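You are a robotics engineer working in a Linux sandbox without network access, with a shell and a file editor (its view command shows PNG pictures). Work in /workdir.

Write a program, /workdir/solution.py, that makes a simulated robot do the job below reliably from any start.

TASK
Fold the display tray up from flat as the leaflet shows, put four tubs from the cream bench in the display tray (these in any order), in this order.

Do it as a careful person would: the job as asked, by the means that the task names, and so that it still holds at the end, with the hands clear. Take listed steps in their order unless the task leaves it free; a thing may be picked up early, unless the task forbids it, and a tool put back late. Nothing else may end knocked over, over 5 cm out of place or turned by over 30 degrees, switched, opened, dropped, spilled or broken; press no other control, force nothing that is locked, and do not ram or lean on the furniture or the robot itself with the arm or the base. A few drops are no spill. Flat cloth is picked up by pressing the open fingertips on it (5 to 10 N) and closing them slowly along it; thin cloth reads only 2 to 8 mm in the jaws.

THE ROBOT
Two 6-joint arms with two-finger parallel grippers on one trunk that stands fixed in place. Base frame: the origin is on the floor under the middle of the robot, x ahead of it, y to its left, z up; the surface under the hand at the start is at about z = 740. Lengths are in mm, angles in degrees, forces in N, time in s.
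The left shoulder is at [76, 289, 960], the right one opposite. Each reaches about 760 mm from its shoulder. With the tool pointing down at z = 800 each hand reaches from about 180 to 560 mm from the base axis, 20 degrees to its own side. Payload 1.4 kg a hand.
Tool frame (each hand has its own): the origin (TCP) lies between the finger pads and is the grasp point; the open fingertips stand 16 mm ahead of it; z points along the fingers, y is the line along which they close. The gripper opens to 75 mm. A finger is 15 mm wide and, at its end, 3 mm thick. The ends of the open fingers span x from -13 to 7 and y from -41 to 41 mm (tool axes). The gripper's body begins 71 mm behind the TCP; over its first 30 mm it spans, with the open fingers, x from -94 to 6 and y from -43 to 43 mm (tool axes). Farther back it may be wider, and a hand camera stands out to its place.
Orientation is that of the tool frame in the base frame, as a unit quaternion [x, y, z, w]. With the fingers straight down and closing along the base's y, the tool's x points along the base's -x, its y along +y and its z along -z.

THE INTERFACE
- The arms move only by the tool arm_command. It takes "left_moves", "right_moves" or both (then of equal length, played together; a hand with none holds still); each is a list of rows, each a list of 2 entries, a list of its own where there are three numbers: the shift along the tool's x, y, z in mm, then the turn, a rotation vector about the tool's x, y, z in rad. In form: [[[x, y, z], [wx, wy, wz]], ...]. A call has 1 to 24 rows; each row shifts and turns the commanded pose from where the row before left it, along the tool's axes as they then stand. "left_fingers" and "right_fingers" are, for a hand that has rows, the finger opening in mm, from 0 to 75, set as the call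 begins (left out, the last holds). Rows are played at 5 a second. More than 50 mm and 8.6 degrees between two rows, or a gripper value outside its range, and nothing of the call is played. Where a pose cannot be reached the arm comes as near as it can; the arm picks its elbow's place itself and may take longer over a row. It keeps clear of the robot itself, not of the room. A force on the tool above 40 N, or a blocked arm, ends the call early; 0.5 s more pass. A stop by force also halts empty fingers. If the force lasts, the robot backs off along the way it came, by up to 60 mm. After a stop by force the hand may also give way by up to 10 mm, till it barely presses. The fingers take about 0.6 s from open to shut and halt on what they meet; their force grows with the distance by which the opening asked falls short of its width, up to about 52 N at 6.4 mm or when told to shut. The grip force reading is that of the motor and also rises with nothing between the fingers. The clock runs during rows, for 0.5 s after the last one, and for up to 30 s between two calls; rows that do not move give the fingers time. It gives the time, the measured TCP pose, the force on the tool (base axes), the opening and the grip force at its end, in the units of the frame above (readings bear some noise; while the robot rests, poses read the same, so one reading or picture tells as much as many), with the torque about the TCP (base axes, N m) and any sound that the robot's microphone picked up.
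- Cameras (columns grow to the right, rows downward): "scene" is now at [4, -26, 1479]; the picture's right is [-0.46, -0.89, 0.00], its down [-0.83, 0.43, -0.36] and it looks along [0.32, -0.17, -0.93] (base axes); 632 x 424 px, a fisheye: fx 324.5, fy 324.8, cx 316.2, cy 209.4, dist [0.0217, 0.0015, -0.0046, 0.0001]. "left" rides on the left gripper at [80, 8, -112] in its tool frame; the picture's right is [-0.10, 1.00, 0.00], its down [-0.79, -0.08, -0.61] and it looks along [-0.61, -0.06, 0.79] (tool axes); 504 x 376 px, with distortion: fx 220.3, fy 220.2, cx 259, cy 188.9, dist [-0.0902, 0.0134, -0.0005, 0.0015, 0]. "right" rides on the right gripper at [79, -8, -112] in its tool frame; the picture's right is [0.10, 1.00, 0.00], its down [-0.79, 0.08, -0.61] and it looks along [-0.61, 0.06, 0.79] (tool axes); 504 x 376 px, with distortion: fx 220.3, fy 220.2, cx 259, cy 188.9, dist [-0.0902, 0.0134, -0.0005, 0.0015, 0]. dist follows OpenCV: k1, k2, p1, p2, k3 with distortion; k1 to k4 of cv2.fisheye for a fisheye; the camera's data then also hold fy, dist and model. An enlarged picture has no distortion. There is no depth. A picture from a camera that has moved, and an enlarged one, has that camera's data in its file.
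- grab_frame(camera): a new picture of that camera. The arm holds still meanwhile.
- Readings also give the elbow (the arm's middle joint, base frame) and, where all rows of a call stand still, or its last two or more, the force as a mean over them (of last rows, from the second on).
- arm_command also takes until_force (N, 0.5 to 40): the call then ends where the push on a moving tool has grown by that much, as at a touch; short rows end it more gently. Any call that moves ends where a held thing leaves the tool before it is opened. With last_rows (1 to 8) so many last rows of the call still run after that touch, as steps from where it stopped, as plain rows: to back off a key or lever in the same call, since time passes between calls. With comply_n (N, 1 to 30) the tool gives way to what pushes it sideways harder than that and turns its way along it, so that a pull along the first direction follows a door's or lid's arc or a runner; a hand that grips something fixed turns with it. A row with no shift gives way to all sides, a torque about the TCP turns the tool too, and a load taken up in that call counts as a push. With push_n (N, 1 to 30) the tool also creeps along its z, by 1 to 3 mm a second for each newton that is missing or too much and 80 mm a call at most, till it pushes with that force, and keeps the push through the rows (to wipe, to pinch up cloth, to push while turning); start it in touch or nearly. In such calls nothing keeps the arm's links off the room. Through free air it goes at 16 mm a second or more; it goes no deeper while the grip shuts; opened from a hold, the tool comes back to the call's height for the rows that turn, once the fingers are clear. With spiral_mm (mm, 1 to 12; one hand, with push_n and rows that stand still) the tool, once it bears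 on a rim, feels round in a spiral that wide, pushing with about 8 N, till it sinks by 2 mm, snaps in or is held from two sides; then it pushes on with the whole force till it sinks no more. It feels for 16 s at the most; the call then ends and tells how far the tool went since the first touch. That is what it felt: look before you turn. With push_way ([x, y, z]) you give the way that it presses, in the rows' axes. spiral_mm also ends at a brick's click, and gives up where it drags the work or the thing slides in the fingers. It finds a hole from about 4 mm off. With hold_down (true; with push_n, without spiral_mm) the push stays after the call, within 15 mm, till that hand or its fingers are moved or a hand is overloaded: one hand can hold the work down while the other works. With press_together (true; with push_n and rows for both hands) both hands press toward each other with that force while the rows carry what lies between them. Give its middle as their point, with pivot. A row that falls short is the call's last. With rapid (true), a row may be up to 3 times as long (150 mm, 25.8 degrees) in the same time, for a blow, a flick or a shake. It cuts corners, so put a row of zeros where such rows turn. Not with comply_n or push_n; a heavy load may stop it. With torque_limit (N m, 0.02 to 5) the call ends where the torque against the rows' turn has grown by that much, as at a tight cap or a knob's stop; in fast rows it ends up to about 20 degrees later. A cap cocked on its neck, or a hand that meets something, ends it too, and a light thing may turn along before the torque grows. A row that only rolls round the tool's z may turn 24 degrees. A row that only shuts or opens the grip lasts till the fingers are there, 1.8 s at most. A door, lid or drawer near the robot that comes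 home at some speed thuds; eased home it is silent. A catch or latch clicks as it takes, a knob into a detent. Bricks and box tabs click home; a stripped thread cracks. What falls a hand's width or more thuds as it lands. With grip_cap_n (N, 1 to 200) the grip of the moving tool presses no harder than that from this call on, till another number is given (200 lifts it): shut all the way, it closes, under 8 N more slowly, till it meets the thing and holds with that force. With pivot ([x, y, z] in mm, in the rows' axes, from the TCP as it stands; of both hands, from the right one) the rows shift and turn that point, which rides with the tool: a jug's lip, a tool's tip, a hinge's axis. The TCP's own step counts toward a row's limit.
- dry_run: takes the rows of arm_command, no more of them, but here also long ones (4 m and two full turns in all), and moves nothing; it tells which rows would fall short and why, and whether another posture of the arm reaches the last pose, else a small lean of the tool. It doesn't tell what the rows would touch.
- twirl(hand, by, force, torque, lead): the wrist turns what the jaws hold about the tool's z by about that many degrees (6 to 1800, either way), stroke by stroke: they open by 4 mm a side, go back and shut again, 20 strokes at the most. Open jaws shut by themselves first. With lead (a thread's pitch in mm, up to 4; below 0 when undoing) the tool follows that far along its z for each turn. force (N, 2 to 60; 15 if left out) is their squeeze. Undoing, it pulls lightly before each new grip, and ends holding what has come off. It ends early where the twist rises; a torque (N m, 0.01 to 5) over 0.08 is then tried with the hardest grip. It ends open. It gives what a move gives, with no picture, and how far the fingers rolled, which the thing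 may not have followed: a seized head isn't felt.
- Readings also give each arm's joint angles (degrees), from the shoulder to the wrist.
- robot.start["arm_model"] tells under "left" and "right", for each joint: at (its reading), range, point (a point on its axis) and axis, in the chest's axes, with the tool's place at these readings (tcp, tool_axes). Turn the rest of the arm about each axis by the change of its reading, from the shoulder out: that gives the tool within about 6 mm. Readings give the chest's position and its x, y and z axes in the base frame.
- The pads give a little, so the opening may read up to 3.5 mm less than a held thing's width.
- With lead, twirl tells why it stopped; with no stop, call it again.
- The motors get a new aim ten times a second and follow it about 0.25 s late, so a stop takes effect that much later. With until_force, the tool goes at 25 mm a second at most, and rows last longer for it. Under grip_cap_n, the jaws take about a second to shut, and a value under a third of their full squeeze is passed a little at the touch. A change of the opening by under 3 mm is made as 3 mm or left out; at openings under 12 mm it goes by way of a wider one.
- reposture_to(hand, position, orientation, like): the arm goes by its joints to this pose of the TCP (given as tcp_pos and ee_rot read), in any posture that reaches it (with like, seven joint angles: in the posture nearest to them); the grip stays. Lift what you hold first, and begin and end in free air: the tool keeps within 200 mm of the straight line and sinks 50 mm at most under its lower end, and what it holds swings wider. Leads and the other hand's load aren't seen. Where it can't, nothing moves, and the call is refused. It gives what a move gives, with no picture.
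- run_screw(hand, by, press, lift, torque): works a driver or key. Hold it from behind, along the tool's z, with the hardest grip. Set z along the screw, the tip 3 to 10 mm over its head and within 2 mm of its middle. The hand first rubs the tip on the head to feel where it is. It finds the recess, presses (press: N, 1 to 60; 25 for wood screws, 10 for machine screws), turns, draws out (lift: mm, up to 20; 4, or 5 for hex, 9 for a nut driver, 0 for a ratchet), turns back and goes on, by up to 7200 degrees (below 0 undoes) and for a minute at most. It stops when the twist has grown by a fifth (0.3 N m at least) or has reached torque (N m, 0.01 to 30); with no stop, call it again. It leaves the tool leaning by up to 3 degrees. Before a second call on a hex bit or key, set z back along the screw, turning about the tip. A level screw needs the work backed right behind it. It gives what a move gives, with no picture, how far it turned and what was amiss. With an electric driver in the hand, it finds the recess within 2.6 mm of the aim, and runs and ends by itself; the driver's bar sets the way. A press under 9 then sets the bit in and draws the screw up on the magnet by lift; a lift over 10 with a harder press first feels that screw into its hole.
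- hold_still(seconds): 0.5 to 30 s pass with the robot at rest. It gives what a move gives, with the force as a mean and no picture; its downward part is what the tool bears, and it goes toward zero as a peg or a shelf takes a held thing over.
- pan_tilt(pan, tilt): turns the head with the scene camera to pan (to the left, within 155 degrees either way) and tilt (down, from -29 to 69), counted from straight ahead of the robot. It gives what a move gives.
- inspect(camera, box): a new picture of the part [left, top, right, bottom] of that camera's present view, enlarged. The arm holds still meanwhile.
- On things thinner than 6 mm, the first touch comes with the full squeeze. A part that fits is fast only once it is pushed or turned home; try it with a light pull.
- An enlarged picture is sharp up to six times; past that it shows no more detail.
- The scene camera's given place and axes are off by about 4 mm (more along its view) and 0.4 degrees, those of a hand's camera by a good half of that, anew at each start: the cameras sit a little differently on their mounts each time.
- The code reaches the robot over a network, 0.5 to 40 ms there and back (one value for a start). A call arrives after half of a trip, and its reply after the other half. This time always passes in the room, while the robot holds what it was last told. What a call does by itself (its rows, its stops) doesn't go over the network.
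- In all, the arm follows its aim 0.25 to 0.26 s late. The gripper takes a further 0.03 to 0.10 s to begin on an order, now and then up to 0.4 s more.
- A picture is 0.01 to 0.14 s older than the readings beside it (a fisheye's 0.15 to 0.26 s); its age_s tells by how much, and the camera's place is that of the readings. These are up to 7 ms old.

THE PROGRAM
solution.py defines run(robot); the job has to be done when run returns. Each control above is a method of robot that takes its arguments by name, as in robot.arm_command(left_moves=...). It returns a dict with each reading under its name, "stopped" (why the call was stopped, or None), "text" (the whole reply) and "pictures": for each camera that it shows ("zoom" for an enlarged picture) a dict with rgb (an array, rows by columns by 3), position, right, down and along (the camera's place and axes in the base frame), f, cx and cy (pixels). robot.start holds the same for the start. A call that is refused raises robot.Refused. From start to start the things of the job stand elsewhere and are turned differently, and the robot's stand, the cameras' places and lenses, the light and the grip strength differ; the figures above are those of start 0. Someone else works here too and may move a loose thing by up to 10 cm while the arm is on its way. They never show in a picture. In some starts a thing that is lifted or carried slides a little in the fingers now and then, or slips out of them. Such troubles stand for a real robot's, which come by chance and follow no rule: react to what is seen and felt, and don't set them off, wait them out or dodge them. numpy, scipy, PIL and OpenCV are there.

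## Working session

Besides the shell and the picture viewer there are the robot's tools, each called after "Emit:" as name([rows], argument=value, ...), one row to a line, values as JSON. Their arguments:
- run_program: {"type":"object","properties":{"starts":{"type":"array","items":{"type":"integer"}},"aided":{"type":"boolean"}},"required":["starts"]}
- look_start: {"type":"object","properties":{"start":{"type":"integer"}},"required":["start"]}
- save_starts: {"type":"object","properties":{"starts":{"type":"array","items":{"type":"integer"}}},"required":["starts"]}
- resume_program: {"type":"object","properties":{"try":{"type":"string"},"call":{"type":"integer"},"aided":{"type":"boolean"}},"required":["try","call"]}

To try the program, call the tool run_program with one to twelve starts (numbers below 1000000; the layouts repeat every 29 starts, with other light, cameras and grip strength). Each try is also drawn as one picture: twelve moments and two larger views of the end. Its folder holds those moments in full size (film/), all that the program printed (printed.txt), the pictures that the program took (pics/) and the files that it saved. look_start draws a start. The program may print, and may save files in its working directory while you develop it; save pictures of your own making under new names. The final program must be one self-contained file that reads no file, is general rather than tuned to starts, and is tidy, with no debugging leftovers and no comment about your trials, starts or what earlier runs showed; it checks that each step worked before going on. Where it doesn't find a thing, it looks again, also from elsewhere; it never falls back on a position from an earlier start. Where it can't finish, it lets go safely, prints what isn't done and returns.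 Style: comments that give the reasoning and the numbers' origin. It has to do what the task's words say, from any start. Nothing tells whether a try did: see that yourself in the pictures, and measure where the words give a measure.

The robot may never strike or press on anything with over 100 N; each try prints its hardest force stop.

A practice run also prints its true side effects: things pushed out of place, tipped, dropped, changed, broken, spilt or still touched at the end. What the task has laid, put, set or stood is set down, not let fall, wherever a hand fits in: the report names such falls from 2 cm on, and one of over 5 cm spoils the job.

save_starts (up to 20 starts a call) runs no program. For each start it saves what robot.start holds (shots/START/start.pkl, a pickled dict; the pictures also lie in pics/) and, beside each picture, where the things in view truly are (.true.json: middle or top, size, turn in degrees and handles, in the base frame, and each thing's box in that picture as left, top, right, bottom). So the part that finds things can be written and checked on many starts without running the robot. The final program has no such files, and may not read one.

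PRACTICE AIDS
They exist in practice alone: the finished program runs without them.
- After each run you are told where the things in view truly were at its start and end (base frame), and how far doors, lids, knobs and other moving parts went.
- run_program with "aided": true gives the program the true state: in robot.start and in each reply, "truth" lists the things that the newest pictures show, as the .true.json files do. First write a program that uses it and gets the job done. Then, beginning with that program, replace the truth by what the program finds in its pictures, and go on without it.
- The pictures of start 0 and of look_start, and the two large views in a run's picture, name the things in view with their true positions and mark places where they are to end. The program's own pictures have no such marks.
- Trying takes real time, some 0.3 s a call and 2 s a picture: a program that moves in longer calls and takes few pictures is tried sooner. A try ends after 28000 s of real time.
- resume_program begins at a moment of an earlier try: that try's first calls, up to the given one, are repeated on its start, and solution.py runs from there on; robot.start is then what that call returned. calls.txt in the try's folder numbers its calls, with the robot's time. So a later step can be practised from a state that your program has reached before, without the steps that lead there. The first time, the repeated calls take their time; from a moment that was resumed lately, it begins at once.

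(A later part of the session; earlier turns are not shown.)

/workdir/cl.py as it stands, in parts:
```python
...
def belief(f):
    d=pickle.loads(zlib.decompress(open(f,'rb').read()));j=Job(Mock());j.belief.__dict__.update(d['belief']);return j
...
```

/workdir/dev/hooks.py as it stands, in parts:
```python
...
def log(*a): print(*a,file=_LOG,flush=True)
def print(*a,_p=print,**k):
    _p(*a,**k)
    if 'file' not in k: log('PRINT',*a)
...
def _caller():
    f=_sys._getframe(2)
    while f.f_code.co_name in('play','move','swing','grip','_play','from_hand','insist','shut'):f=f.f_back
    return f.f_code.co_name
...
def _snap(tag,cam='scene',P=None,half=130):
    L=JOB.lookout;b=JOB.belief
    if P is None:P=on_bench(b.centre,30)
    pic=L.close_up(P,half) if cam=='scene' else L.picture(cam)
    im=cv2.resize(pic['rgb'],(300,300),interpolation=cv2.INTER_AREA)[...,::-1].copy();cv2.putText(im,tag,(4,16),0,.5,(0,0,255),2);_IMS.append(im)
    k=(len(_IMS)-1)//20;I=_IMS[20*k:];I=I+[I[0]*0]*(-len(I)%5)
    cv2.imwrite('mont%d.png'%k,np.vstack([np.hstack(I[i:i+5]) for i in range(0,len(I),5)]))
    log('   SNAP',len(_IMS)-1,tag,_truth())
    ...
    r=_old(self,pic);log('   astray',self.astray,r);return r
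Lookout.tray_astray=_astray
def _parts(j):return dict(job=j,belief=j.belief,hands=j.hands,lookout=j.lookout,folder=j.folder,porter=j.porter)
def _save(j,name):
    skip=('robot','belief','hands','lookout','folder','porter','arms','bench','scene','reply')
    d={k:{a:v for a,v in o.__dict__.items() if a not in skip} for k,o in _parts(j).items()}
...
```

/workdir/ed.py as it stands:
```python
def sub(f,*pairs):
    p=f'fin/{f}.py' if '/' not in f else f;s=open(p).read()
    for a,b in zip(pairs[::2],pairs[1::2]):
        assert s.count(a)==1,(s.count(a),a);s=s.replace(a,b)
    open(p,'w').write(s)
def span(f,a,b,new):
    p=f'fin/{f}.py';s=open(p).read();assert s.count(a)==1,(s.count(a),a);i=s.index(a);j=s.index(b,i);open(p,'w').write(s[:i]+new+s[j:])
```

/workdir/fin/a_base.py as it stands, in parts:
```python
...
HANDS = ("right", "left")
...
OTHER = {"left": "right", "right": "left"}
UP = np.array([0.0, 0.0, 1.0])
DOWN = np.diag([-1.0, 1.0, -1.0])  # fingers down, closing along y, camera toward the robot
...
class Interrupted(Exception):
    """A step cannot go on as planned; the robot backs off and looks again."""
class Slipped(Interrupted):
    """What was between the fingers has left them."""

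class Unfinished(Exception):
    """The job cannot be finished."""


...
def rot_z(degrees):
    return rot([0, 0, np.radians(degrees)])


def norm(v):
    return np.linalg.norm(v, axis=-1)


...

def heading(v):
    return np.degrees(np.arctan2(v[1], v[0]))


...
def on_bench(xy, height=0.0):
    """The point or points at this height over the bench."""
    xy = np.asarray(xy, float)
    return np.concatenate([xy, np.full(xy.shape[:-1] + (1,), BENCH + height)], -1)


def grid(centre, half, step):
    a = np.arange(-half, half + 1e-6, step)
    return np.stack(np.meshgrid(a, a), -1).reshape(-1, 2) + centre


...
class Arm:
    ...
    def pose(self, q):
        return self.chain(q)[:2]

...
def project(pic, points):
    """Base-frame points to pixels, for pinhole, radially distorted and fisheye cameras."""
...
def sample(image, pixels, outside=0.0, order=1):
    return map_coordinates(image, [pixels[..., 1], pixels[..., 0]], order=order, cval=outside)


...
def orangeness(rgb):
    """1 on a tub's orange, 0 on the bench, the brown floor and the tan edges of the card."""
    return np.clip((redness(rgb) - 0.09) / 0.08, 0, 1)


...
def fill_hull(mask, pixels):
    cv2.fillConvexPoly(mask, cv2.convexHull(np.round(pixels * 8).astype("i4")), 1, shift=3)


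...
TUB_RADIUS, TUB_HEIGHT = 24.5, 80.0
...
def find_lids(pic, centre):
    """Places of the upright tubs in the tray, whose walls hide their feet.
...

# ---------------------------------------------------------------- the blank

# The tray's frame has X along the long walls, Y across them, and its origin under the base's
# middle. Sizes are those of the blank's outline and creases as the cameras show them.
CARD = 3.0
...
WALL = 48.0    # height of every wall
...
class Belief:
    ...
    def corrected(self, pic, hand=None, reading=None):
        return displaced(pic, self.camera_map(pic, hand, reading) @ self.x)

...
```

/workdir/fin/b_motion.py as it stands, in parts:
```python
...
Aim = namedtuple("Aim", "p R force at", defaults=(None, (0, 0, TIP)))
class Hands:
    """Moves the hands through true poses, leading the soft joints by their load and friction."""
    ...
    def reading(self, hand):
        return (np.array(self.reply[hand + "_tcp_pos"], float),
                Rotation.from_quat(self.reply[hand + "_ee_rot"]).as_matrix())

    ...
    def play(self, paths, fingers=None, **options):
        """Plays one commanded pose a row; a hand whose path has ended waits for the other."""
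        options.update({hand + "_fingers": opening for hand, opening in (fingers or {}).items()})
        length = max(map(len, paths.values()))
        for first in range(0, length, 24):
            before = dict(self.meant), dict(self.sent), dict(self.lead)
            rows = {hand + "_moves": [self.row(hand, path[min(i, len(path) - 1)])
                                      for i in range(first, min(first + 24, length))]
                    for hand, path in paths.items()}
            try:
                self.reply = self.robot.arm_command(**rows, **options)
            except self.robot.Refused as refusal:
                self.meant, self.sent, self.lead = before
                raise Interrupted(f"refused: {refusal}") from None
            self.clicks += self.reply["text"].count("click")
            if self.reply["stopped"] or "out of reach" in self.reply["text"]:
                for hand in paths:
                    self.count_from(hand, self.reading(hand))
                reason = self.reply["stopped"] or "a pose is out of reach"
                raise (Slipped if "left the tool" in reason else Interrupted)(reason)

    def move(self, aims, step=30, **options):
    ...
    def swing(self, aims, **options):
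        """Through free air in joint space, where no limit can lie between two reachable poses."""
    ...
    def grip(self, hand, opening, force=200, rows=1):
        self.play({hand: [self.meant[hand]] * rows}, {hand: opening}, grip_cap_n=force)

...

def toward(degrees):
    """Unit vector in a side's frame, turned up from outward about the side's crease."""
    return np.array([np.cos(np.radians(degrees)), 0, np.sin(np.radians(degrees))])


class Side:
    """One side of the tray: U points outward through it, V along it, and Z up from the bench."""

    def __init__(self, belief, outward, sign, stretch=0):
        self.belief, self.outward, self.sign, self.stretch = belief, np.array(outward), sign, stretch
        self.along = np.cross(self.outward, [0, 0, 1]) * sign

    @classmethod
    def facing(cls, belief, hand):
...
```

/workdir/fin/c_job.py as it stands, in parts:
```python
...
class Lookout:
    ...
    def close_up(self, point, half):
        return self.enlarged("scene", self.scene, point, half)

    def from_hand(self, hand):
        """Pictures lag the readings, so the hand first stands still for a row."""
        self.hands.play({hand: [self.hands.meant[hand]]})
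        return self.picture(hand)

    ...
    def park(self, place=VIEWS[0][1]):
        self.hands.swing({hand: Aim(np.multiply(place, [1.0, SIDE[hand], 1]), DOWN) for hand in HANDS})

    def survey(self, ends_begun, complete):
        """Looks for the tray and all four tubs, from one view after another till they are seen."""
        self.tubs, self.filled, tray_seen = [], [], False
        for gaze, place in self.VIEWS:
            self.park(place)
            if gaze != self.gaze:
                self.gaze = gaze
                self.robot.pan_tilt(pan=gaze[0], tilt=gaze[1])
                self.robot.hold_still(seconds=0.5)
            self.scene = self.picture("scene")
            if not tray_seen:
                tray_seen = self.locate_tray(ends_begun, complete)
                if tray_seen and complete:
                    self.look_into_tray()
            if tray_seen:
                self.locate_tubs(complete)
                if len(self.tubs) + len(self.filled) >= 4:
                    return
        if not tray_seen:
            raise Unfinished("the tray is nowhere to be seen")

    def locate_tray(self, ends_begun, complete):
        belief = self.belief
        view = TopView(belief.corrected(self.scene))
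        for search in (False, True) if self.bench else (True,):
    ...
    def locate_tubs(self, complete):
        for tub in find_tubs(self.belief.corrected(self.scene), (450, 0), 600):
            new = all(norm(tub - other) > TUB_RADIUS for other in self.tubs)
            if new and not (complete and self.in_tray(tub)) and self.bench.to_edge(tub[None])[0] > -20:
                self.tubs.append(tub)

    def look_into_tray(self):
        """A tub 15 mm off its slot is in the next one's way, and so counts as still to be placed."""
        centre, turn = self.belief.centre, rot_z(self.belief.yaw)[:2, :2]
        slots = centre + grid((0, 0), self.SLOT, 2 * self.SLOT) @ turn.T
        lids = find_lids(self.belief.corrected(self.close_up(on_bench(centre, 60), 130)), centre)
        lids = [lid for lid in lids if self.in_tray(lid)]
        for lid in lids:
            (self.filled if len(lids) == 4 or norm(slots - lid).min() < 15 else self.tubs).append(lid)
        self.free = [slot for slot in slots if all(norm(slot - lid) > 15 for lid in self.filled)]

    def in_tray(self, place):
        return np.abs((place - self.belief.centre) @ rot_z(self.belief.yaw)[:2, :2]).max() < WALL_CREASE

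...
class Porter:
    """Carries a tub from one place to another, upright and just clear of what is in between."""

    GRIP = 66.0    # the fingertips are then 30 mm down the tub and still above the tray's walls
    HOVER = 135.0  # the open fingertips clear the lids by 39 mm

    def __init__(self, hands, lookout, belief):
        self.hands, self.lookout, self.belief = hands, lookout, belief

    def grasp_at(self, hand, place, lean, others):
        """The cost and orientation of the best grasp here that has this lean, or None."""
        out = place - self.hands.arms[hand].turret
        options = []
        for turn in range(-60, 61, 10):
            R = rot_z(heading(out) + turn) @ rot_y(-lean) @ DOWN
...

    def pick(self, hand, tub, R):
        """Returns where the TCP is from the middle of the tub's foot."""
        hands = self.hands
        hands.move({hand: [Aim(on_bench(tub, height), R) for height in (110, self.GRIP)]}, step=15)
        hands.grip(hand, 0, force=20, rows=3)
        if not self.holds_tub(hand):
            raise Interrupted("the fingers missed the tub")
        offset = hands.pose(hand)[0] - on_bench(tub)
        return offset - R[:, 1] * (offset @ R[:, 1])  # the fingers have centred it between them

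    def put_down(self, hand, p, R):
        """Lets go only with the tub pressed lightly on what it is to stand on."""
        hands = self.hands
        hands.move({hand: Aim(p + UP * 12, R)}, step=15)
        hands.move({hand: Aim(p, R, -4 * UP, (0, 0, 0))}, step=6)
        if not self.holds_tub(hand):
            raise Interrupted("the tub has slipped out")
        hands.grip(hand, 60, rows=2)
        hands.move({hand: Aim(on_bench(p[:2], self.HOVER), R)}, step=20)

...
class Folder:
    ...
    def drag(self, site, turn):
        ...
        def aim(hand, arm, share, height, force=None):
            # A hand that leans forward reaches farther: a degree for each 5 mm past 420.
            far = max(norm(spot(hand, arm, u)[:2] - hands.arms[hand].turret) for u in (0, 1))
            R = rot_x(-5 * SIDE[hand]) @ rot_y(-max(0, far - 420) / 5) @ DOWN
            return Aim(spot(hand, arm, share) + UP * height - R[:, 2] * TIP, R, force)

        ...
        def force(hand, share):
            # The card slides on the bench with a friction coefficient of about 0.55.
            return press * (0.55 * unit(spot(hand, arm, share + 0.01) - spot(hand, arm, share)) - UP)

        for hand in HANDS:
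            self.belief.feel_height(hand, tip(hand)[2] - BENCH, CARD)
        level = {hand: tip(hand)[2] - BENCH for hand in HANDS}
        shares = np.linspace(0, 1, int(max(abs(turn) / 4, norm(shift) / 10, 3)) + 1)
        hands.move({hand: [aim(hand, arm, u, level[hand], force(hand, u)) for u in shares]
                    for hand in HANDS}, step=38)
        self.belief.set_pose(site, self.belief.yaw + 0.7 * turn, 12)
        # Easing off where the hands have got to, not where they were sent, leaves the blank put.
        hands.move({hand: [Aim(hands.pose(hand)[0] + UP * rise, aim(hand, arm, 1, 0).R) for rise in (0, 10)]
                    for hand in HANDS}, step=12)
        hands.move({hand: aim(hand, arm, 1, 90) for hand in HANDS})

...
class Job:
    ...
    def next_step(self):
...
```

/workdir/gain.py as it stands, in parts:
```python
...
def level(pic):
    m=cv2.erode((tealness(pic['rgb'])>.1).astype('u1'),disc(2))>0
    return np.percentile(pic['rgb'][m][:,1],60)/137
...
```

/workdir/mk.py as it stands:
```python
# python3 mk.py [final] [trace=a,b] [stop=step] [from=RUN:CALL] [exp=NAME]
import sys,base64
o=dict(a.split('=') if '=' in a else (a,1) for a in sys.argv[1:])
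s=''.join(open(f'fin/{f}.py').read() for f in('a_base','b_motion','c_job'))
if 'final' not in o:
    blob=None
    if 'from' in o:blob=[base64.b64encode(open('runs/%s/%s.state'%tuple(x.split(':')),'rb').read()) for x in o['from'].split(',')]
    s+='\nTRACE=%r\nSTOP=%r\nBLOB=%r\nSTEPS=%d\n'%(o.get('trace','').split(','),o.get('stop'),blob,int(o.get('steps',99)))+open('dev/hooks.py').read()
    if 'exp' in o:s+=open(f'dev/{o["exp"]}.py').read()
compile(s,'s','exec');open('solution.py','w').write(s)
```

```bash
cd /workdir; ls dev; cat > dev/dr2.py <<'E'
def experiment(job):
    hands=job.hands;old=Hands.move
    def move(self,aims,step=30,**o):
        if step==38 and len(aims)==2:
            n=len(aims['left'])
            for i in range(0,n,2):old(self,{h:a[i:i+2] for h,a in aims.items()},step,**o)
            return
        return old(self,aims,step,**o)
    Hands.move=move
    step,*d=job.next_step()
    try:step(*d)
    except Interrupted as e:log(e)
    _snap('end',half=260)
E
python3 mk.py from=069_start11018:90 exp=dr2; sed -n 86,96p runs/069_start11018/calls.txt | cut -c1-200
```

```text
body.py
cam.py
core.py
e1.py
e10.py
e11.py
e12.py
e13.py
e14.py
e15.py
e16.py
e17.py
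e18.py
e2.py
e3.py
e4.py
e5.py
e6.py
e7.py
e8.py
e9.py
ear.py
est.py
flat.py
hooks.py
kin.py
lib0.py
lib1.py
ph.py
steps.py
tubs.py
86 107.2 s arm_command
87 108.5 s arm_command
88 110.1 s arm_command
89 110.1 s grab_frame
90 110.1 s inspect
91 113.6 s arm_command
92 114.7 s arm_command
93 115.9 s arm_command
94 118.5 s arm_command
95 118.5 s inspect
96 120.9 s arm_command
```

Emit:
resume_program(try="069_start11018", call=90, aided=true)

```text
start 11018: the program ran to its end; ended at 125 s after 13 calls; force stops 0; side effects: none; picture: runs/074_start11018/film.png
truly, at the start (base frame, mm): display tray middle [419.0, 18.0, 741.0], turned -115.0 degrees; tub middle [465.0, 268.0, 780.0], turned -114.0 degrees; display tray inside top [422.0, 16.0, 743.0], turned -115.0 degrees; tub middle [282.0, 250.0, 780.0], turned -101.0 degrees; tub middle [456.0, -306.0, 780.0], turned -77.0 degrees; tub middle [305.0, -270.0, 780.0], turned -100.0 degrees; display tray front wall middle [323.0, 62.0, 741.0], turned to 0.0 degrees (shut 90.0, open 0.0); display tray left front ear middle [375.0, 172.0, 741.0], turned to 0.0 degrees (shut 90.0, open 0.0); display tray left outer wall middle [466.0, 120.0, 741.0], turned to 0.0 degrees (shut 90.0, open 0.0); display tray left wall top middle [477.0, 145.0, 741.0], turned to 0.0 degrees (shut 90.0, open 0.0); display tray right front ear middle [273.0, -49.0, 741.0], turned to 0.0 degrees (shut 90.0, open 0.0); display tray left inner wall middle [488.0, 169.0, 741.0], turned to 0.0 degrees (shut 90.0, open 0.0); display tray right outer wall middle [371.0, -84.0, 741.0], turned to 0.0 degrees (shut 90.0, open 0.0); display tray right wall top middle [360.0, -109.0, 741.0], turned to 0.0 degrees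 (shut 90.0, open 0.0); display tray back wall middle [514.0, -27.0, 741.0], turned to 0.0 degrees (shut 90.0, open 0.0); display tray right inner wall middle [349.0, -134.0, 741.0], turned to 0.0 degrees (shut 90.0, open 0.0)
truly, at the end (base frame, mm): display tray middle [429.0, 0.0, 742.0], turned -153.0 degrees; tub middle [464.0, 365.0, 780.0], turned -100.0 degrees; display tray inside top [431.0, -3.0, 743.0], turned -153.0 degrees; tub middle [345.0, -361.0, 780.0], turned -121.0 degrees; tub middle [449.0, -359.0, 780.0], turned -85.0 degrees; tub middle [339.0, 363.0, 780.0], turned -76.0 degrees; display tray left front ear middle [489.0, 149.0, 742.0], turned to -0.0 degrees (shut 90.0, open 0.0); display tray right back ear middle [369.0, -148.0, 742.0], turned to -0.0 degrees (shut 90.0, open 0.0); display tray left wall top middle [553.0, 64.0, 742.0], turned to -0.0 degrees (shut 90.0, open 0.0); display tray left inner wall middle [577.0, 77.0, 742.0], turned to -0.0 degrees (shut 90.0, open 0.0); display tray left outer wall middle [529.0, 52.0, 742.0], turned to 0.4 degrees (shut 90.0, open 0.0); display tray right outer wall middle [329.0, -51.0, 742.0], turned to 0.1 degrees (shut 90.0, open 0.0); display tray right wall top middle [304.0, -64.0, 742.0], turned to -0.0 degrees (shut 90.0, open 0.0); display tray right inner wall middle [281.0, -76.0, 742.0], turned to -0.0 degrees (shut 90.0, open 0.0); display tray back wall middle [477.0, -94.0, 742.0], turned to 0.0 degrees (shut 90.0, open 0.0); display tray front wall middle [381.0, 94.0, 742.0], turned to -0.0 degrees (shut 90.0, open 0.0)
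truly, parts that move: display tray front wall turns from 90 (shut) to 0 (open) degrees: 0 at the start, -0.1 to 0 on the way, -0 at the end; display tray left front ear turns from 90 (shut) to 0 (open) degrees: 0 at the start, 0 to 0 on the way, -0 at the end; display tray left outer wall turns from 90 (shut) to 0 (open) degrees: 0 at the start, 0 to 0.4 on the way, 0.4 at the end; display tray left wall top turns from 90 (shut) to 0 (open) degrees: 0 at the start, 0 to 0 on the way, -0 at the end; display tray right front ear turns from 90 (shut) to 0 (open) degrees: 0 at the start, 0 to 0 on the way, 0 at the end; display tray left inner wall turns from 90 (shut) to 0 (open) degrees: 0 at the start, 0 to 0 on the way, -0 at the end; display tray right outer wall turns from 90 (shut) to 0 (open) degrees: 0 at the start, 0 to 0.1 on the way, 0.1 at the end; display tray right wall top turns from 90 (shut) to 0 (open) degrees: 0 at the start, 0 to 0 on the way, -0 at the end
```

```bash
cd /workdir; cat runs/074_start11018/log.txt | cut -c1-150
```

```text
STEP 90 t 0 real 0 drag [430.   0.] -64.64816246880766 site [430.   0.]
  91   114 drag        r [107.6 106.   90. ] L [7 2] e [-2.3 -0.  -0. ] F [ 5 -5 -1] w 0.0 43.6
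  91   114 drag        l [ 109.9 -106.8   88.7] L [-1 14] e [-0.1 -0.8 -1.3] F [1 0 1] w 0.0 39.1
  92   115 drag        r [110.6 102.6  13.4] L [6 1] e [ 0.6 -3.3  1.4] F [0 0 2] w 0.0 43.4
  92   115 drag        l [ 109.9 -111.4   10.3] L [-1 13] e [-0.2 -5.2 -1.6] F [0 0 1] w 0.0 39.0
  93   116 drag        r [110.4 104.    5.3] L [6 2] e [-5.2 -0.7  9.7] F [-2  3 20] w 0.0 43.0
  93   116 drag        l [ 110.7 -110.4    3.7] L [-2 13] e [-0.9  3.9  4.9] F [ 1 -2 25] w 0.0 38.6
  94   117 drag        r [114.  102.1   3.5] L [8 2] e [-23.7  16.1   9.4] F [-4  3 16] w 0.0 43.1
  94   117 drag        l [ 112.  -108.8    3.8] L [ 0 11] e [-14.3 -22.4   2.8] F [-3 -8 22] w 0.0 39.1
  95   118 drag        r [123.5  90.6   3.2] L [8 3] e [-25.4  19.    8.2] F [-5  6 14] w 0.0 43.1
  95   118 drag        l [117.3 -99.3   3.6] L [2 8] e [-19.1 -34.8   3.3] F [ -5 -10  21] w 0.0 38.7
  96   119 drag        r [135.3  75.6   3.2] L [8 2] e [-22.2  19.8   7.3] F [-2  6 14] w 0.0 42.9
  96   119 drag        l [125.6 -81.4   3.9] L [2 7] e [-18.7 -40.4   4.1] F [ -3 -12  23] w 0.0 38.9
  97   120 drag        r [145.4  59.3   3.2] L [8 2] e [-17.8  19.8   6.5] F [-1  6 15] w 0.0 43.5
  97   120 drag        l [133.9 -59.5   4.4] L [2 7] e [-15.3 -43.1   5.1] F [ -2 -11  23] w 0.0 38.9
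  98   121 drag        r [153.6  40.7   2.9] L [7 2] e [-12.2  17.6   5.3] F [ 0  8 16] w 0.0 42.6
  98   121 drag        l [139.3 -34.4   4.6] L [1 7] e [-12.  -43.2   6.1] F [  0 -12  23] w 0.0 39.2
  99   122 drag        r [156.8  22.9   3.1] L [6 2] e [-8.3 16.   4.7] F [ 1  8 14] w 0.0 43.0
  99   122 drag        l [141.1  -6.9   5.7] L [1 7] e [ -9.1 -41.1   7.9] F [  1 -13  23] w 0.0 39.4
 100   123 drag        r [156.8  13.8   3. ] L [6 2] e [-6.8 14.7  4.2] F [ 1  7 12] w 0.0 42.8
 100   123 drag        l [141.5   4.9   5.6] L [1 7] e [ -7.  -42.    8.4] F [  2 -12  23] w 0.0 39.0
 101   124 drag        r [  81.2 -125.4   13.7] L [2 6] e [ 1.4 -0.6  0.8] F [ 1  2 -2] w 0.0 43.2
 101   124 drag        l [ 91.7 119.7  15.5] L [11  8] e [ 0.2 -0.4 -0.5] F [-1  2 -2] w 0.0 39.2
 102   125 drag        r [  83.4 -118.4   90.3] L [2 7] e [1.7 4.  0.3] F [ 0  0 -2] w 0.0 43.0
 102   125 drag        l [ 64.  146.8  90.7] L [12 10] e [-4.7  3.5  0.4] F [ 4 -4  0] w 0.0 39.0
   SNAP 0 end (429,0,742|27) 
END t 125 real 24
```

```bash
cd /workdir; python3 - <<'E'
import glob,re,numpy as np,collections
D=collections.defaultdict(list)
for f in sorted(glob.glob('runs/069*/log.txt')):
    for l in open(f):
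        m=re.match(r'\s*\d+\s+\d+ (\w+)\s+([rl]) .*F \[(.*?)\]',l)
        if m:
            F=np.array(m.group(3).split(),float);D[m.group(1)].append((np.linalg.norm(F),f[14:19]))
for k,v in D.items():
    v.sort(reverse=True);print(k.ljust(14),len(v),[(int(a),b) for a,b in v[:5]])
E
grep ' pin ' runs/069_start3022/log.txt | cut -c1-130 | head -8;  grep ' lift_edge \| over_fold' runs/069_start3022/log.txt | cut -c1-130 | head -22
```

```text
approach       108 [(10, '11018'), (10, '11018'), (9, '11018'), (8, '11018'), (8, '11018')]
pick           185 [(8, '8027/'), (8, '4038/'), (7, '4038/'), (7, '1016/'), (7, '6015/')]
transfer       92 [(9, '11018'), (9, '6015/'), (9, '11018'), (8, '9015/'), (8, '11018')]
put_down       368 [(27, '11018'), (25, '11018'), (23, '11018'), (23, '5028/'), (22, '11018')]
drag           336 [(26, '11018'), (25, '10031'), (24, '8027/'), (24, '7011/'), (23, '4038/')]
pin            200 [(29, '5028/'), (29, '7011/'), (28, '8027/'), (28, '12034'), (28, '4038/')]
lift_edge      440 [(29, '3022/'), (28, '9015/'), (28, '9015/'), (28, '3022/'), (27, '4038/')]
over_fold      120 [(33, '12034'), (32, '6015/'), (32, '5028/'), (31, '6015/'), (31, '7011/')]
fold_ear       146 [(11, '1016/'), (10, '4038/'), (9, '6015/'), (9, '1016/'), (9, '3022/')]
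stand_wall     144 [(10, '5028/'), (10, '8027/'), (10, '12034'), (10, '4038/'), (9, '2034/')]
unpin          96 [(7, '4038/'), (7, '11018'), (6, '3022/'), (6, '2034/'), (6, '2034/')]
swivel         72 [(20, '6015/'), (9, '11018'), (8, '11018'), (8, '11018'), (8, '9015/')]
raise_end      96 [(14, '3022/'), (10, '1016/'), (7, '10031'), (6, '3022/'), (6, '10031')]
bend_end       72 [(10, '5028/'), (8, '3022/'), (8, '12034'), (8, '6015/'), (8, '2034/')]
roll_over      120 [(15, '3022/'), (14, '6015/'), (14, '6015/'), (14, '3022/'), (14, '3022/')]
tuck           362 [(30, '1016/'), (30, '3022/'), (30, '10031'), (29, '6015/'), (29, '8027/')]
press_home     288 [(21, '7011/'), (20, '1016/'), (19, '2034/'), (19, '2034/'), (19, '1016/')]
back_off       13 [(4, '1016/'), (3, '4038/'), (3, '8027/'), (3, '1016/'), (3, '5028/')]
  99   137 pin         l [10.2 -0.8 93.9] L [25  0] e [ 0.1 -0.8 -1.1] F [ 2 -5  0] w 0.0 39.8
 102   139 pin         l [10.2 -3.9 11.5] L [25 -1] e [ 0.1 -3.7 -0.6] F [-1 -1  2] w 0.0 40.4
 103   141 pin         l [12.  -7.7 -1.6] L [25 -1] e [-24.5   0.8  24.1] F [ 1  2 27] w 0.0 39.9
 104   144 pin         r [149.2  -1.8 110.4] L [5 0] e [-0.8 -1.8  0.5] F [ 1 -6  0] w 59.8 0.0
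 132   191 pin         l [ 8.1 -0.3 94.9] L [25  0] e [-2.  -0.3  0. ] F [ 3 -6  1] w 0.0 0.1
 135   193 pin         l [10.4 -4.3 11.7] L [25 -1] e [ 0.3 -4.1 -0.4] F [ 0 -1  1] w 0.0 0.3
 136   195 pin         l [10.8 -7.6 -0.9] L [25 -1] e [-25.8   0.9  24.7] F [ 2  0 26] w 0.0 0.1
 137   198 pin         r [147.5   1.3 111.2] L [5 0] e [-2.4  1.2  1.3] F [ 2 -8 -1] w 59.5 0.1
 107   147 lift_edge   r [103.3  -4.4  14.8] L [ 5 -1] e [-1.3 -4.2  0.1] F [-1  1  2] w 59.8 0.1
 108   148 lift_edge   r [102.2  -2.4   3.6] L [5 0] e [-1.3 -1.5  4.2] F [ 0 -1 12] w 59.5 0.0
 109   150 lift_edge   r [92.3 -3.1  4.7] L [ 5 -1] e [32.  -3.  -2.3] F [14 -4  9] w 60.5 5.0
 109   150 lift_edge   l [ 8.  -6.1  1.8] L [26 -1] e [-11.4   1.3  21. ] F [ 7  3 25] w 0.0 39.7
 110   153 lift_edge   r [76.1 -3.5 39.5] L [ 3 -1] e [40.  -3.4 -6.2] F [14 -4  4] w 60.5 4.9
 111   154 lift_edge   r [90.4 -1.8 50.1] L [5 0] e [ 0.2 -1.8 -1.1] F [-3  6 -1] w 59.8 0.1
 111   154 lift_edge   l [11.9 -7.8 -0.9] L [26 -2] e [-24.4   0.7  24.6] F [ 1  0 27] w 0.0 39.5
 112   155 lift_edge   r [130.6  -0.7  76.6] L [14  0] e [ 0.8 -0.7 -1.4] F [0 6 0] w 59.8 0.1
 115   157 over_fold   r [128.3   0.3  78.2] L [15  0] e [-1.6  0.1  0.3] F [-1  5  0] w 0.0 42.4
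 116   159 over_fold   r [138.3  -3.4   9.6] L [30  0] e [ 0.3 -3.3 -0.4] F [0 0 2] w 0.0 42.5
 118   165 over_fold   r [50.6 -2.8 15.7] L [30  0] e [-2.9  3.5 17.6] F [10  1 25] w 0.0 41.5
 119   166 over_fold   r [49.1 -4.6  9.2] L [30 -1] e [-9.1  3.3 20.3] F [10  3 27] w 0.0 41.7
 120   170 over_fold   r [124.9   0.3  87.4] L [30  0] e [-0.1  0.2 -2.6] F [-2  0 -3] w 0.0 42.5
 168   252 lift_edge   l [105.2  -2.6  12.6] L [5 0] e [ 0.6 -2.5 -2.1] F [1 0 2] w 60.2 0.1
 169   253 lift_edge   l [103.7  -2.9   4.3] L [5 0] e [ 0.3 -1.7  4.6] F [ 0  2 12] w 60.2 0.0
 170   256 lift_edge   l [94.8 -3.2  4.9] L [ 5 -1] e [34.9 -3.7 -3.4] F [13  0 10] w 61.2 5.2
 170   256 lift_edge   r [ 7.5 -5.8  1. ] L [26 -1] e [-10.9   1.2  21. ] F [ 8  2 26] w 0.0 43.0
 171   258 lift_edge   l [79.9 -3.9 39.2] L [3 0] e [41.8 -3.9 -7.4] F [14 -1  5] w 61.2 6.1
 172   260 lift_edge   l [94.4 -0.9 49.6] L [5 0] e [ 1.8 -0.8 -2.2] F [-3  6 -2] w 60.2 0.0
 172   260 lift_edge   r [10.8 -6.8 -0.6] L [25 -1] e [-24.3   0.7  25.6] F [-1  3 27] w 0.0 42.5
 173   261 lift_edge   l [131.9  -0.1  75.9] L [15  0] e [ 2.4 -0.1 -2.1] F [-2  6  0] w 60.2 0.0
 176   263 over_fold   l [130.5  -0.2  76.1] L [15  0] e [ 0.9 -0.1 -1.8] F [-2  2 -2] w 0.0 41.0
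```

```bash
cd /workdir; ls runs/069_start3022/*.state | tr '\n' ' '; grep STEP runs/069_start3022/log.txt | head -9 | cut -c1-100; cat > dev/ea2.py <<'E'
def experiment(job):
    hands=job.hands;old=Hands.move
    def move(self,aims,step=30,**o):
        a=list(aims.values())[0]
        if step==12 and isinstance(a,list) and len(a)==23:
            h=list(aims)[0]
            for i,j in ((0,10),(10,12),(12,14),(14,16),(16,18),(18,20),(20,23)):
                old(self,{h:a[i:j]},step,**o);log('      holder',self.reply[OTHER[h]+'_ft_force'],self.reply[OTHER[h]+'_tcp_pos'],self.reply[h+'_elbow'],self.reply[OTHER[h]+'_elbow'])
                if i>=12:_snap('e%d'%j,P=on_bench(job.belief.centre,100),half=200)
            raise SystemExit
        return old(self,aims,step,**o)
    Hands.move=move
    step,*d=job.next_step()
    try:step(*d)
    except Interrupted as e:log(e)
E
python3 mk.py from=069_start3022:98 exp=ea2
```

```text
runs/069_start3022/131.state runs/069_start3022/159.state runs/069_start3022/202.state runs/069_start3022/213.state runs/069_start3022/278.state runs/069_start3022/338.state runs/069_start3022/353.state runs/069_start3022/368.state runs/069_start3022/38.state runs/069_start3022/383.state runs/069_start3022/398.state runs/069_start3022/5.state runs/069_start3022/51.state runs/069_start3022/64.state runs/069_start3022/80.state runs/069_start3022/89.state runs/069_start3022/98.state STEP 5 t 5 real 9 calibrate site None
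STEP 38 t 48 real 71 stand_aside [ 373.2 -224.4] site [440.   0.]
STEP 51 t 65 real 99 stand_aside [ 503.5 -191.5] site [440.   0.]
STEP 64 t 83 real 127 stand_aside [332.8 298.1] site [440.   0.]
STEP 80 t 102 real 157 drag [440.   0.] -46.12412149209167 site [440.   0.]
STEP 89 t 118 real 185 drag [440.   0.] -15.381868876660747 site [440.   0.]
STEP 98 t 133 real 206 fold_side right site [440.   0.]
STEP 131 t 187 real 297 fold_side right site [440.   0.]
STEP 159 t 238 real 389 fold_side left site [440.   0.]
```

Emit:
resume_program(try="069_start3022", call=98)

```text
start 3022: the program ran to its end; ended at 182 s after 36 calls; force stops 0; side effects: tub tray is still touched; tub tray right front ear is still touched; picture: runs/075_start3022/film.png
truly, at the start (base frame, mm): display tray middle [471.0, 30.0, 741.0], turned 46.0 degrees; tub middle [341.0, 298.0, 780.0], turned -59.0 degrees; display tray inside top [468.0, 32.0, 743.0], turned 46.0 degrees; tub middle [386.0, 432.0, 780.0], turned -119.0 degrees; tub middle [509.0, -194.0, 780.0], turned -106.0 degrees; tub middle [378.0, -226.0, 780.0], turned -89.0 degrees; display tray left inner wall middle [355.0, -90.0, 741.0], turned to 0.0 degrees (shut 90.0, open 0.0); display tray left wall top middle [374.0, -71.0, 741.0], turned to 0.0 degrees (shut 90.0, open 0.0); display tray left outer wall middle [393.0, -51.0, 741.0], turned to 0.0 degrees (shut 90.0, open 0.0); display tray left back ear middle [312.0, 15.0, 741.0], turned to 0.0 degrees (shut 90.0, open 0.0); display tray left front ear middle [461.0, -130.0, 741.0], turned to 0.0 degrees (shut 90.0, open 0.0); display tray back wall middle [395.0, 103.0, 741.0], turned to 0.0 degrees (shut 90.0, open 0.0); display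 tray front wall middle [547.0, -44.0, 741.0], turned to 0.0 degrees (shut 90.0, open 0.0); display tray right back ear middle [481.0, 190.0, 741.0], turned to 0.0 degrees (shut 90.0, open 0.0); display tray right outer wall middle [550.0, 110.0, 741.0], turned to 0.0 degrees (shut 90.0, open 0.0); display tray right wall top middle [569.0, 130.0, 741.0], turned to 0.0 degrees (shut 90.0, open 0.0)
truly, at the end (base frame, mm): display tray middle [459.0, -1.0, 741.0], turned 2.0 degrees; tub middle [379.0, -360.0, 780.0], turned -113.0 degrees; display tray inside top [459.0, 3.0, 743.0], turned 2.0 degrees; tub middle [490.0, -361.0, 780.0], turned -127.0 degrees; tub middle [386.0, 432.0, 780.0], turned -119.0 degrees; display tray right front ear middle [510.0, -76.0, 765.0], turned to 168.9 degrees (shut 90.0, open 0.0); display tray front wall middle [462.0, -85.0, 766.0], turned to 83.7 degrees (shut 90.0, open 0.0); display tray back wall middle [456.0, 105.0, 741.0], turned to 0.0 degrees (shut 90.0, open 0.0); display tray right outer wall middle [571.0, 3.0, 742.0], turned to 0.7 degrees (shut 90.0, open 0.0); display tray left outer wall middle [346.0, -4.0, 742.0], turned to 0.0 degrees (shut 90.0, open 0.0); display tray right wall top middle [599.0, 4.0, 742.0], turned to -0.0 degrees (shut 90.0, open 0.0); display tray right inner wall middle [626.0, 5.0, 743.0], turned to 0.0 degrees (shut 90.0, open 0.0); display tray left wall top middle [319.0, -5.0, 742.0], turned to -0.0 degrees (shut 90.0, open 0.0); display tray left back ear middle [334.0, 100.0, 742.0], turned to 1.1 degrees (shut 90.0, open 0.0); display tray right back ear middle [577.0, 107.0, 742.0], turned to 1.0 degrees (shut 90.0, open 0.0); display tray left front ear middle [349.0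, -111.0, 762.0], turned to -37.6 degrees (shut 90.0, open 0.0)
truly, parts that move: display tray left inner wall turns from 90 (shut) to 0 (open) degrees: 0 at the start, 0 to 0 on the way, -0 at the end; display tray left wall top turns from 90 (shut) to 0 (open) degrees: 0 at the start, 0 to 0 on the way, -0 at the end; display tray left outer wall turns from 90 (shut) to 0 (open) degrees: 0 at the start, 0 to 0.3 on the way, 0 at the end; display tray left back ear turns from 90 (shut) to 0 (open) degrees: 0 at the start, 0 to 1.3 on the way, 1.1 at the end; display tray left front ear turns from 90 (shut) to 0 (open) degrees: 0 at the start, -78.6 to 0.2 on the way, -37.6 at the end; display tray back wall turns from 90 (shut) to 0 (open) degrees: 0 at the start, -0.1 to 0 on the way, 0 at the end; display tray front wall turns from 90 (shut) to 0 (open) degrees: 0 at the start, -0.1 to 161.1 on the way, 83.7 at the end; display tray right back ear turns from 90 (shut) to 0 (open) degrees: 0 at the start, 0 to 1.2 on the way, 1 at the end
```

```bash
cd /workdir; tail -24 runs/075_start3022/log.txt | cut -c1-150
```

```text
 119   166 over_fold   r [47.9 -3.9 10.1] L [30 -1] e [-9.7  3.9 20.4] F [10  1 28] w 0.0 41.8
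 120   170 over_fold   r [124.2  -0.2  87.8] L [30  0] e [-0.7 -0.2 -2.3] F [ 0  1 -2] w 0.0 42.7
   angle ('wall', np.int64(-1)) 86 | T 
 122   172 fold_ear    r [139.6  96.6   9.1] L [20  7] e [-1.6  2.4 -0.8] F [ 1 -6  2] w 0.0 41.4
 123   176 fold_ear    r [ 77.2 146.3   8.5] L [15 22] e [10.3 -1.4 -5.9] F [ 5 -6 -1] w 0.0 42.2
      holder [1.4, 1.2, 24.5] [451.9, 9.6, 753.0] [314.0, -215.8, 1050.0] [278.9, 191.0, 1098.1]
 124   176 fold_ear    r [ 52.  134.3  13.5] L [16 21] e [ 1.7 -3.  -3.7] F [-4  9 -1] w 0.0 42.0
      holder [0.1, 0.1, 23.3] [451.9, 9.6, 753.0] [309.0, -203.9, 1053.9] [279.1, 190.1, 1097.9]
 125   177 fold_ear    r [ 38.9 124.5  21.5] L [14 20] e [0.2 3.  1.5] F [ 3 -4  0] w 0.0 42.1
      holder [-0.3, 0.4, 23.3] [451.9, 9.6, 753.0] [304.0, -196.0, 1057.1] [279.1, 190.1, 1097.9]
   SNAP 0 e14 
 127   178 fold_ear    r [ 32.2 107.2  18.5] L [13 17] e [-0.9  5.   0.6] F [ 4 -8  1] w 0.0 42.1
      holder [1.4, 1.5, 23.9] [451.9, 9.6, 753.0] [301.8, -189.0, 1055.1] [279.1, 190.1, 1097.9]
   SNAP 1 e16 
 129   180 fold_ear    r [31.1 89.6 17.3] L [11 14] e [-3.1  7.6  1.2] F [ 3 -7  2] w 0.0 42.7
      holder [0.8, -0.8, 23.8] [451.9, 9.6, 753.0] [299.9, -185.0, 1054.0] [279.1, 190.1, 1097.9]
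   SNAP 2 e18 
 131   180 fold_ear    r [41.2 66.3  9.3] L [9 9] e [-0.   2.2 -5.3] F [-3  7 -2] w 0.0 42.0
      holder [0.0, 2.1, 23.7] [451.9, 9.6, 753.0] [301.0, -185.0, 1052.9] [279.1, 190.1, 1097.9]
   SNAP 3 e20 
 133   182 fold_ear    r [58.5 46.6 11.2] L [7 5] e [-0.4 -0.9 -3.6] F [-3  9 -2] w 0.0 42.0
      holder [0.8, 0.5, 23.7] [451.9, 9.6, 753.0] [299.9, -189.1, 1059.9] [279.1, 190.1, 1097.9]
   SNAP 4 e23 
END t 182 real 85
```

View /workdir/runs/075_start3022/mont0.png

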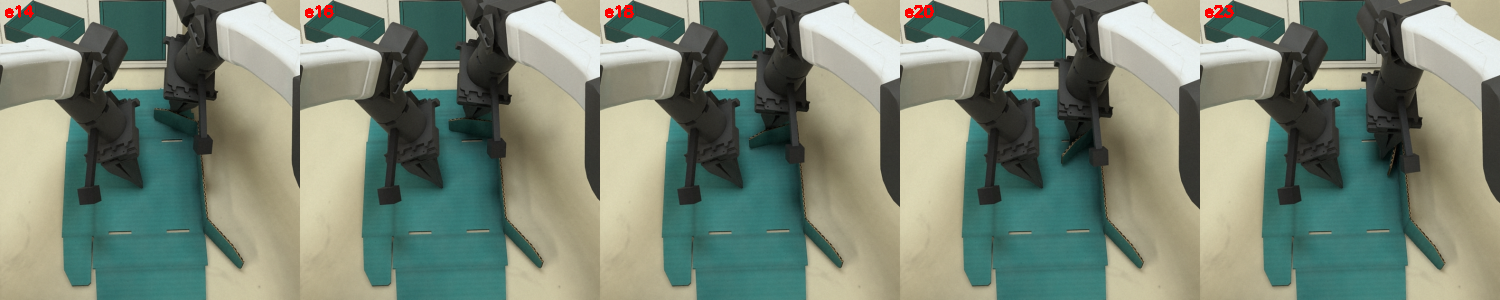

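```bash
cd /workdir; python3 - <<'E'
import glob,re,numpy as np,collections
R=[]
for f in sorted(glob.glob('runs/06[29]*/log.txt')+glob.glob('runs/05[0-9]*/log.txt')):
    if '11018' in f:continue
    L=open(f).read().split('\n');i=0
    rows=[l for l in L if re.match(r'\s*\d+\s+\d+ (put_down|pick|transfer) ',l)]
    for k,l in enumerate(rows):
        if ' transfer ' in l and k+2<len(rows) and k>0:
            g=lambda x,p:np.array(re.search(p+r' \[(.*?)\]',x).group(1).split(),float)
            a,b,c=rows[k-1],rows[k+1],rows[k+2]
            R.append((g(c,'F')[2],g(c,' e')[2],g(c,' [rl]')[2]-g(a,' [rl]')[2],float(a.split()[-2]),float(c.split()[-2]),f[5:19],c.split()[0]))
R.sort(reverse=True);print(len(R))
for r in R[:8]+R[-4:]:print(r)
A=np.array([r[:5] for r in R]);print(A.mean(0),A.std(0));print(np.sort(A[:,2])[[0,1,2,-5,-4,-3,-2,-1]]);print(np.sort(A[:,4]-A[:,3])[[0,1,2,-3,-2,-1]])
E
grep -h heard runs/06[29]*/log.txt | sed 's/.*heard/heard/' | sed 's/[0-9.]\+/N/g' | sort | uniq -c | sort -rn | head
```

```text
230
(np.float64(23.0), np.float64(6.1), np.float64(4.0), 46.7, 46.0, '069_start5028/', '59')
(np.float64(19.0), np.float64(6.2), np.float64(3.3999999999999986), 46.5, 45.6, '062_start15/lo', '60')
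(np.float64(19.0), np.float64(2.9), np.float64(1.3999999999999986), 45.6, 44.9, '062_start8/log', '59')
(np.float64(17.0), np.float64(1.7), np.float64(0.29999999999999716), 45.8, 44.9, '057_start8/log', '59')
(np.float64(16.0), np.float64(3.4), np.float64(1.6000000000000014), 46.2, 45.6, '062_start15/lo', '47')
(np.float64(15.0), np.float64(7.7), np.float64(5.300000000000004), 45.4, 45.1, '069_start8027/', '376')
(np.float64(15.0), np.float64(7.2), np.float64(4.800000000000004), 46.6, 46.6, '069_start12034', '342')
(np.float64(15.0), np.float64(6.2), np.float64(5.5), 45.5, 45.5, '069_start5028/', '385')
(np.float64(1.0), np.float64(-0.1), np.float64(-3.5), 46.3, 46.3, '057_start9/log', '46')
(np.float64(1.0), np.float64(-0.3), np.float64(-1.5999999999999943), 45.4, 45.4, '057_start17/lo', '85')
(np.float64(1.0), np.float64(-1.1), np.float64(-1.8000000000000043), 46.2, 46.2, '062_start8/log', '330')
(np.float64(1.0), np.float64(-1.5), np.float64(-5.200000000000003), 46.5, 46.5, '062_start13/lo', '46')
[ 8.46956522  2.33304348  0.26434783 46.26391304 46.14695652] [3.58213378 1.76965837 1.83443825 0.55344957 0.64811724]
[-5.2 -4.4 -3.9  4.8  5.3  5.4  5.5  6. ]
[-1.1 -1.1 -1.1  0.2  0.3  0.3]
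     48 heard: click, click
      1 heard: crack
```

```bash
cd /workdir; cp -r fin fin_069; python3 - <<'E'
from ed import *
sub('fin/a_base.py','''

# ---------------------------------------------------------------- the blank
''','''

def stray_orange(pic, points, tubs):
    """How many of these points show orange that does not belong to one of these upright tubs."""
    known = np.zeros(pic["rgb"].shape[:2], "u1")
    rim = (TUB_RADIUS + 7) * np.array([toward(angle)[::2] for angle in range(0, 360, 20)])
    for tub in tubs:
        fill_hull(known, project(pic, np.vstack([on_bench(tub + rim, z) for z in (0, TUB_HEIGHT + CARD)])))
    pixels = project(pic, points)
    return ((sample(orangeness(pic["rgb"]), pixels) > 0.5) & (sample(known, pixels, order=0) == 0)).sum()


# ---------------------------------------------------------------- the blank
''')
span('c_job','''    def look_into_tray(self):''','''    def in_tray''','''    def views_into_tray(self):
        """The head's camera, and then each hand's, which see it in other light."""
        centre = self.belief.centre
        yield self.belief.corrected(self.close_up(on_bench(centre, 60), 130))
        for hand in HANDS:
            # From 120 mm short of the tray's middle, the fingers hide nothing of its inside.
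            self.hands.swing({hand: Aim(on_bench(centre - (120, 0), 200), DOWN)}, fingers={hand: 75})
            pic = self.belief.corrected(self.from_hand(hand), hand, self.hands.reading(hand))
            self.park()
            yield pic

    def look_into_tray(self):
        """A slot counts as free only if all the orange in the tray is accounted for."""
        centre, turn = self.belief.centre, rot_z(self.belief.yaw)[:2, :2]
        slots = centre + grid((0, 0), self.SLOT, 2 * self.SLOT) @ turn.T
        mouth = on_bench(centre + grid((0, 0), 72, 3) @ turn.T, WALL)
        for pic in self.views_into_tray():
            lids = [lid for lid in find_lids(pic, centre) if self.in_tray(lid)]
            # 40 points are 360 square mm, a sixth of what the least visible tub shows.
            clear = stray_orange(pic, mouth, lids + self.tubs) < 40
            if clear:
                break
        # A tub 15 mm off its slot is in the next one's way, and so counts as still to be placed.
        for lid in lids:
            (self.filled if len(lids) == 4 or norm(slots - lid).min() < 15 else self.tubs).append(lid)
        self.free = [slot for slot in slots if clear and all(norm(slot - lid) > 15 for lid in self.filled)]

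''')
sub('fin/c_job.py','''            if not tray_seen:
                tray_seen = self.locate_tray(ends_begun, complete)
                if tray_seen and complete:
                    self.look_into_tray()
            if tray_seen:
                self.locate_tubs(complete)
                if len(self.tubs) + len(self.filled) >= 4:
                    return
''','''            if tray_seen:
                self.locate_tubs(complete)
            elif self.locate_tray(ends_begun, complete):
                tray_seen = True
                self.locate_tubs(complete)
                if complete:
                    self.look_into_tray()
            if len(self.tubs) + len(self.filled) >= 4:
                return
''',
'''        hands.move({hand: [Aim(on_bench(tub, height), R) for height in (110, self.GRIP)]}, step=15)
        hands.grip(hand, 0, force=20, rows=3)
''','''        if self.lower(hand, Aim(on_bench(tub, self.GRIP), R)) > 10:
            raise Interrupted("the fingers have met something on their way down")
        hands.grip(hand, 0, force=20, rows=3)
''',
'''    def pick(self, hand, tub, R):''','''    def lower(self, hand, aim):
        """Goes down to the aim or to a touch, and returns how far above the aim that has ended."""
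        try:
            self.hands.move({hand: aim}, step=15, until_force=self.TOUCH)
        except Touched:
            pass
        return self.hands.pose(hand)[0][2] - aim.p[2]

    def pick(self, hand, tub, R):''',
'''        hands.move({hand: Aim(p + UP * 12, R)}, step=15)
        hands.move({hand: Aim(p, R, -4 * UP, (0, 0, 0))}, step=6)
''','''        # A tub that has slid in the fingers lands a little early; walls and tubs are 49 mm high.
        if self.lower(hand, Aim(p, R, -4 * UP, (0, 0, 0))) > 15:
            raise Interrupted("the tub has met something on its way down")
''',
'''    HOVER = 135.0  # the open fingertips clear the lids by 39 mm
''','''    HOVER = 135.0  # the open fingertips clear the lids by 39 mm
    TOUCH = 12     # more than the joints' friction adds to the force on a straight way down
''',
'''        hands.move({hand: [aim(hand, arm, u, level[hand], force(hand, u)) for u in shares]
                    for hand in HANDS}, step=38)
''','''        for part in np.array_split(shares, len(shares) // 3):
            hands.move({hand: [aim(hand, arm, u, level[hand], force(hand, u)) for u in part]
                        for hand in HANDS}, step=38)
            # A hand that is held back digs in, so it gives way by the arm's 0.7 mm per N.
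            for hand in HANDS:
                level[hand] += 0.7 * max(hands.reply[hand + "_ft_force"][2] - 2 * press, 0)
''')
sub('fin/a_base.py','''class Unfinished(Exception):''','''class Touched(Interrupted):
    """The force on a hand has ended its move."""


class Unfinished(Exception):''',
'''def heading(v):''','''def toward(degrees):
    """Unit vector in the plane of x and z, turned up from x."""
    return np.array([np.cos(np.radians(degrees)), 0, np.sin(np.radians(degrees))])


def heading(v):''')
span('b_motion','def toward(degrees):','class Side','')
sub('fin/b_motion.py','''                raise (Slipped if "left the tool" in reason else Interrupted)(reason)
''','''                if "left the tool" in reason:
                    raise Slipped(reason)
                raise (Touched if "force" in reason or "push" in reason else Interrupted)(reason)
''')
sub('dev/hooks.py',"'insist','shut')","'insist','shut','lower')",
"Lookout.tray_astray=_astray\n","""Lookout.tray_astray=_astray
def stray_orange(pic,points,tubs,_old=stray_orange):
    r=_old(pic,points,tubs);log('   stray',r,*tubs);return r
""")
E
python3 mk.py from=069_start11018:325
```

```text
(no output)
```

Emit:
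resume_program(try="069_start11018", call=325, aided=true)

```text
start 11018: the program ran to its end; ended at 573 s after 62 calls; force stops 1, the hardest at 40 N; side effects: none; picture: runs/076_start11018/film.png
truly, at the start (base frame, mm): display tray middle [419.0, 18.0, 741.0], turned -115.0 degrees; tub middle [465.0, 268.0, 780.0], turned -114.0 degrees; display tray inside top [422.0, 16.0, 743.0], turned -115.0 degrees; tub middle [282.0, 250.0, 780.0], turned -101.0 degrees; tub middle [456.0, -306.0, 780.0], turned -77.0 degrees; tub middle [305.0, -270.0, 780.0], turned -100.0 degrees; display tray front wall middle [323.0, 62.0, 741.0], turned to 0.0 degrees (shut 90.0, open 0.0); display tray left front ear middle [375.0, 172.0, 741.0], turned to 0.0 degrees (shut 90.0, open 0.0); display tray left outer wall middle [466.0, 120.0, 741.0], turned to 0.0 degrees (shut 90.0, open 0.0); display tray left wall top middle [477.0, 145.0, 741.0], turned to 0.0 degrees (shut 90.0, open 0.0); display tray right front ear middle [273.0, -49.0, 741.0], turned to 0.0 degrees (shut 90.0, open 0.0); display tray left inner wall middle [488.0, 169.0, 741.0], turned to 0.0 degrees (shut 90.0, open 0.0); display tray right outer wall middle [371.0, -84.0, 741.0], turned to 0.0 degrees (shut 90.0, open 0.0); display tray right wall top middle [360.0, -109.0, 741.0], turned to 0.0 degrees (shut 90.0, open 0.0); display tray back wall middle [514.0, -27.0, 741.0], turned to 0.0 degrees (shut 90.0, open 0.0); display tray right inner wall middle [349.0, -134.0, 741.0], turned to 0.0 degrees (shut 90.0, open 0.0)
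truly, at the end (base frame, mm): display tray middle [438.0, -6.0, 741.0], turned -88.0 degrees; tub middle [409.0, 32.0, 783.0], turned -122.0 degrees; display tray inside top [442.0, -5.0, 743.0], turned -88.0 degrees; tub middle [471.0, 26.0, 783.0], turned -59.0 degrees; tub middle [470.0, -42.0, 783.0], turned -105.0 degrees; tub middle [410.0, -36.0, 783.0], turned -114.0 degrees; display tray right front ear middle [395.0, -92.0, 765.0], turned to 89.7 degrees (shut 90.0, open 0.0); display tray right wall top middle [440.0, -91.0, 789.0], turned to 93.7 degrees (shut 90.0, open 0.0); display tray left front ear middle [390.0, 78.0, 765.0], turned to 89.7 degrees (shut 90.0, open 0.0); display tray right outer wall middle [440.0, -94.0, 766.0], turned to 89.4 degrees (shut 90.0, open 0.0); display tray left wall top middle [435.0, 80.0, 790.0], turned to 88.4 degrees (shut 90.0, open 0.0)
truly, parts that move: display tray front wall turns from 90 (shut) to 0 (open) degrees: 0 at the start, -0.1 to 161.1 on the way, 89.4 at the end; display tray left front ear turns from 90 (shut) to 0 (open) degrees: 0 at the start, -77.5 to 162 on the way, 89.7 at the end; display tray left outer wall turns from 90 (shut) to 0 (open) degrees: 0 at the start, 0 to 90.5 on the way, 89.4 at the end; display tray left wall top turns from 90 (shut) to 0 (open) degrees: 0 at the start, 0 to 100 on the way, 88.4 at the end; display tray right front ear turns from 90 (shut) to 0 (open) degrees: 0 at the start, -78.3 to 159.6 on the way, 89.7 at the end; display tray left inner wall turns from 90 (shut) to 0 (open) degrees: 0 at the start, -1.5 to 109.5 on the way, 90.7 at the end; display tray right outer wall turns from 90 (shut) to 0 (open) degrees: 0 at the start, 0 to 92.8 on the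 way, 89.4 at the end; display tray right wall top turns from 90 (shut) to 0 (open) degrees: 0 at the start, 0 to 99.3 on the way, 93.7 at the end
Done: the tray is folded and locked, and the four tubs stand in it.
```

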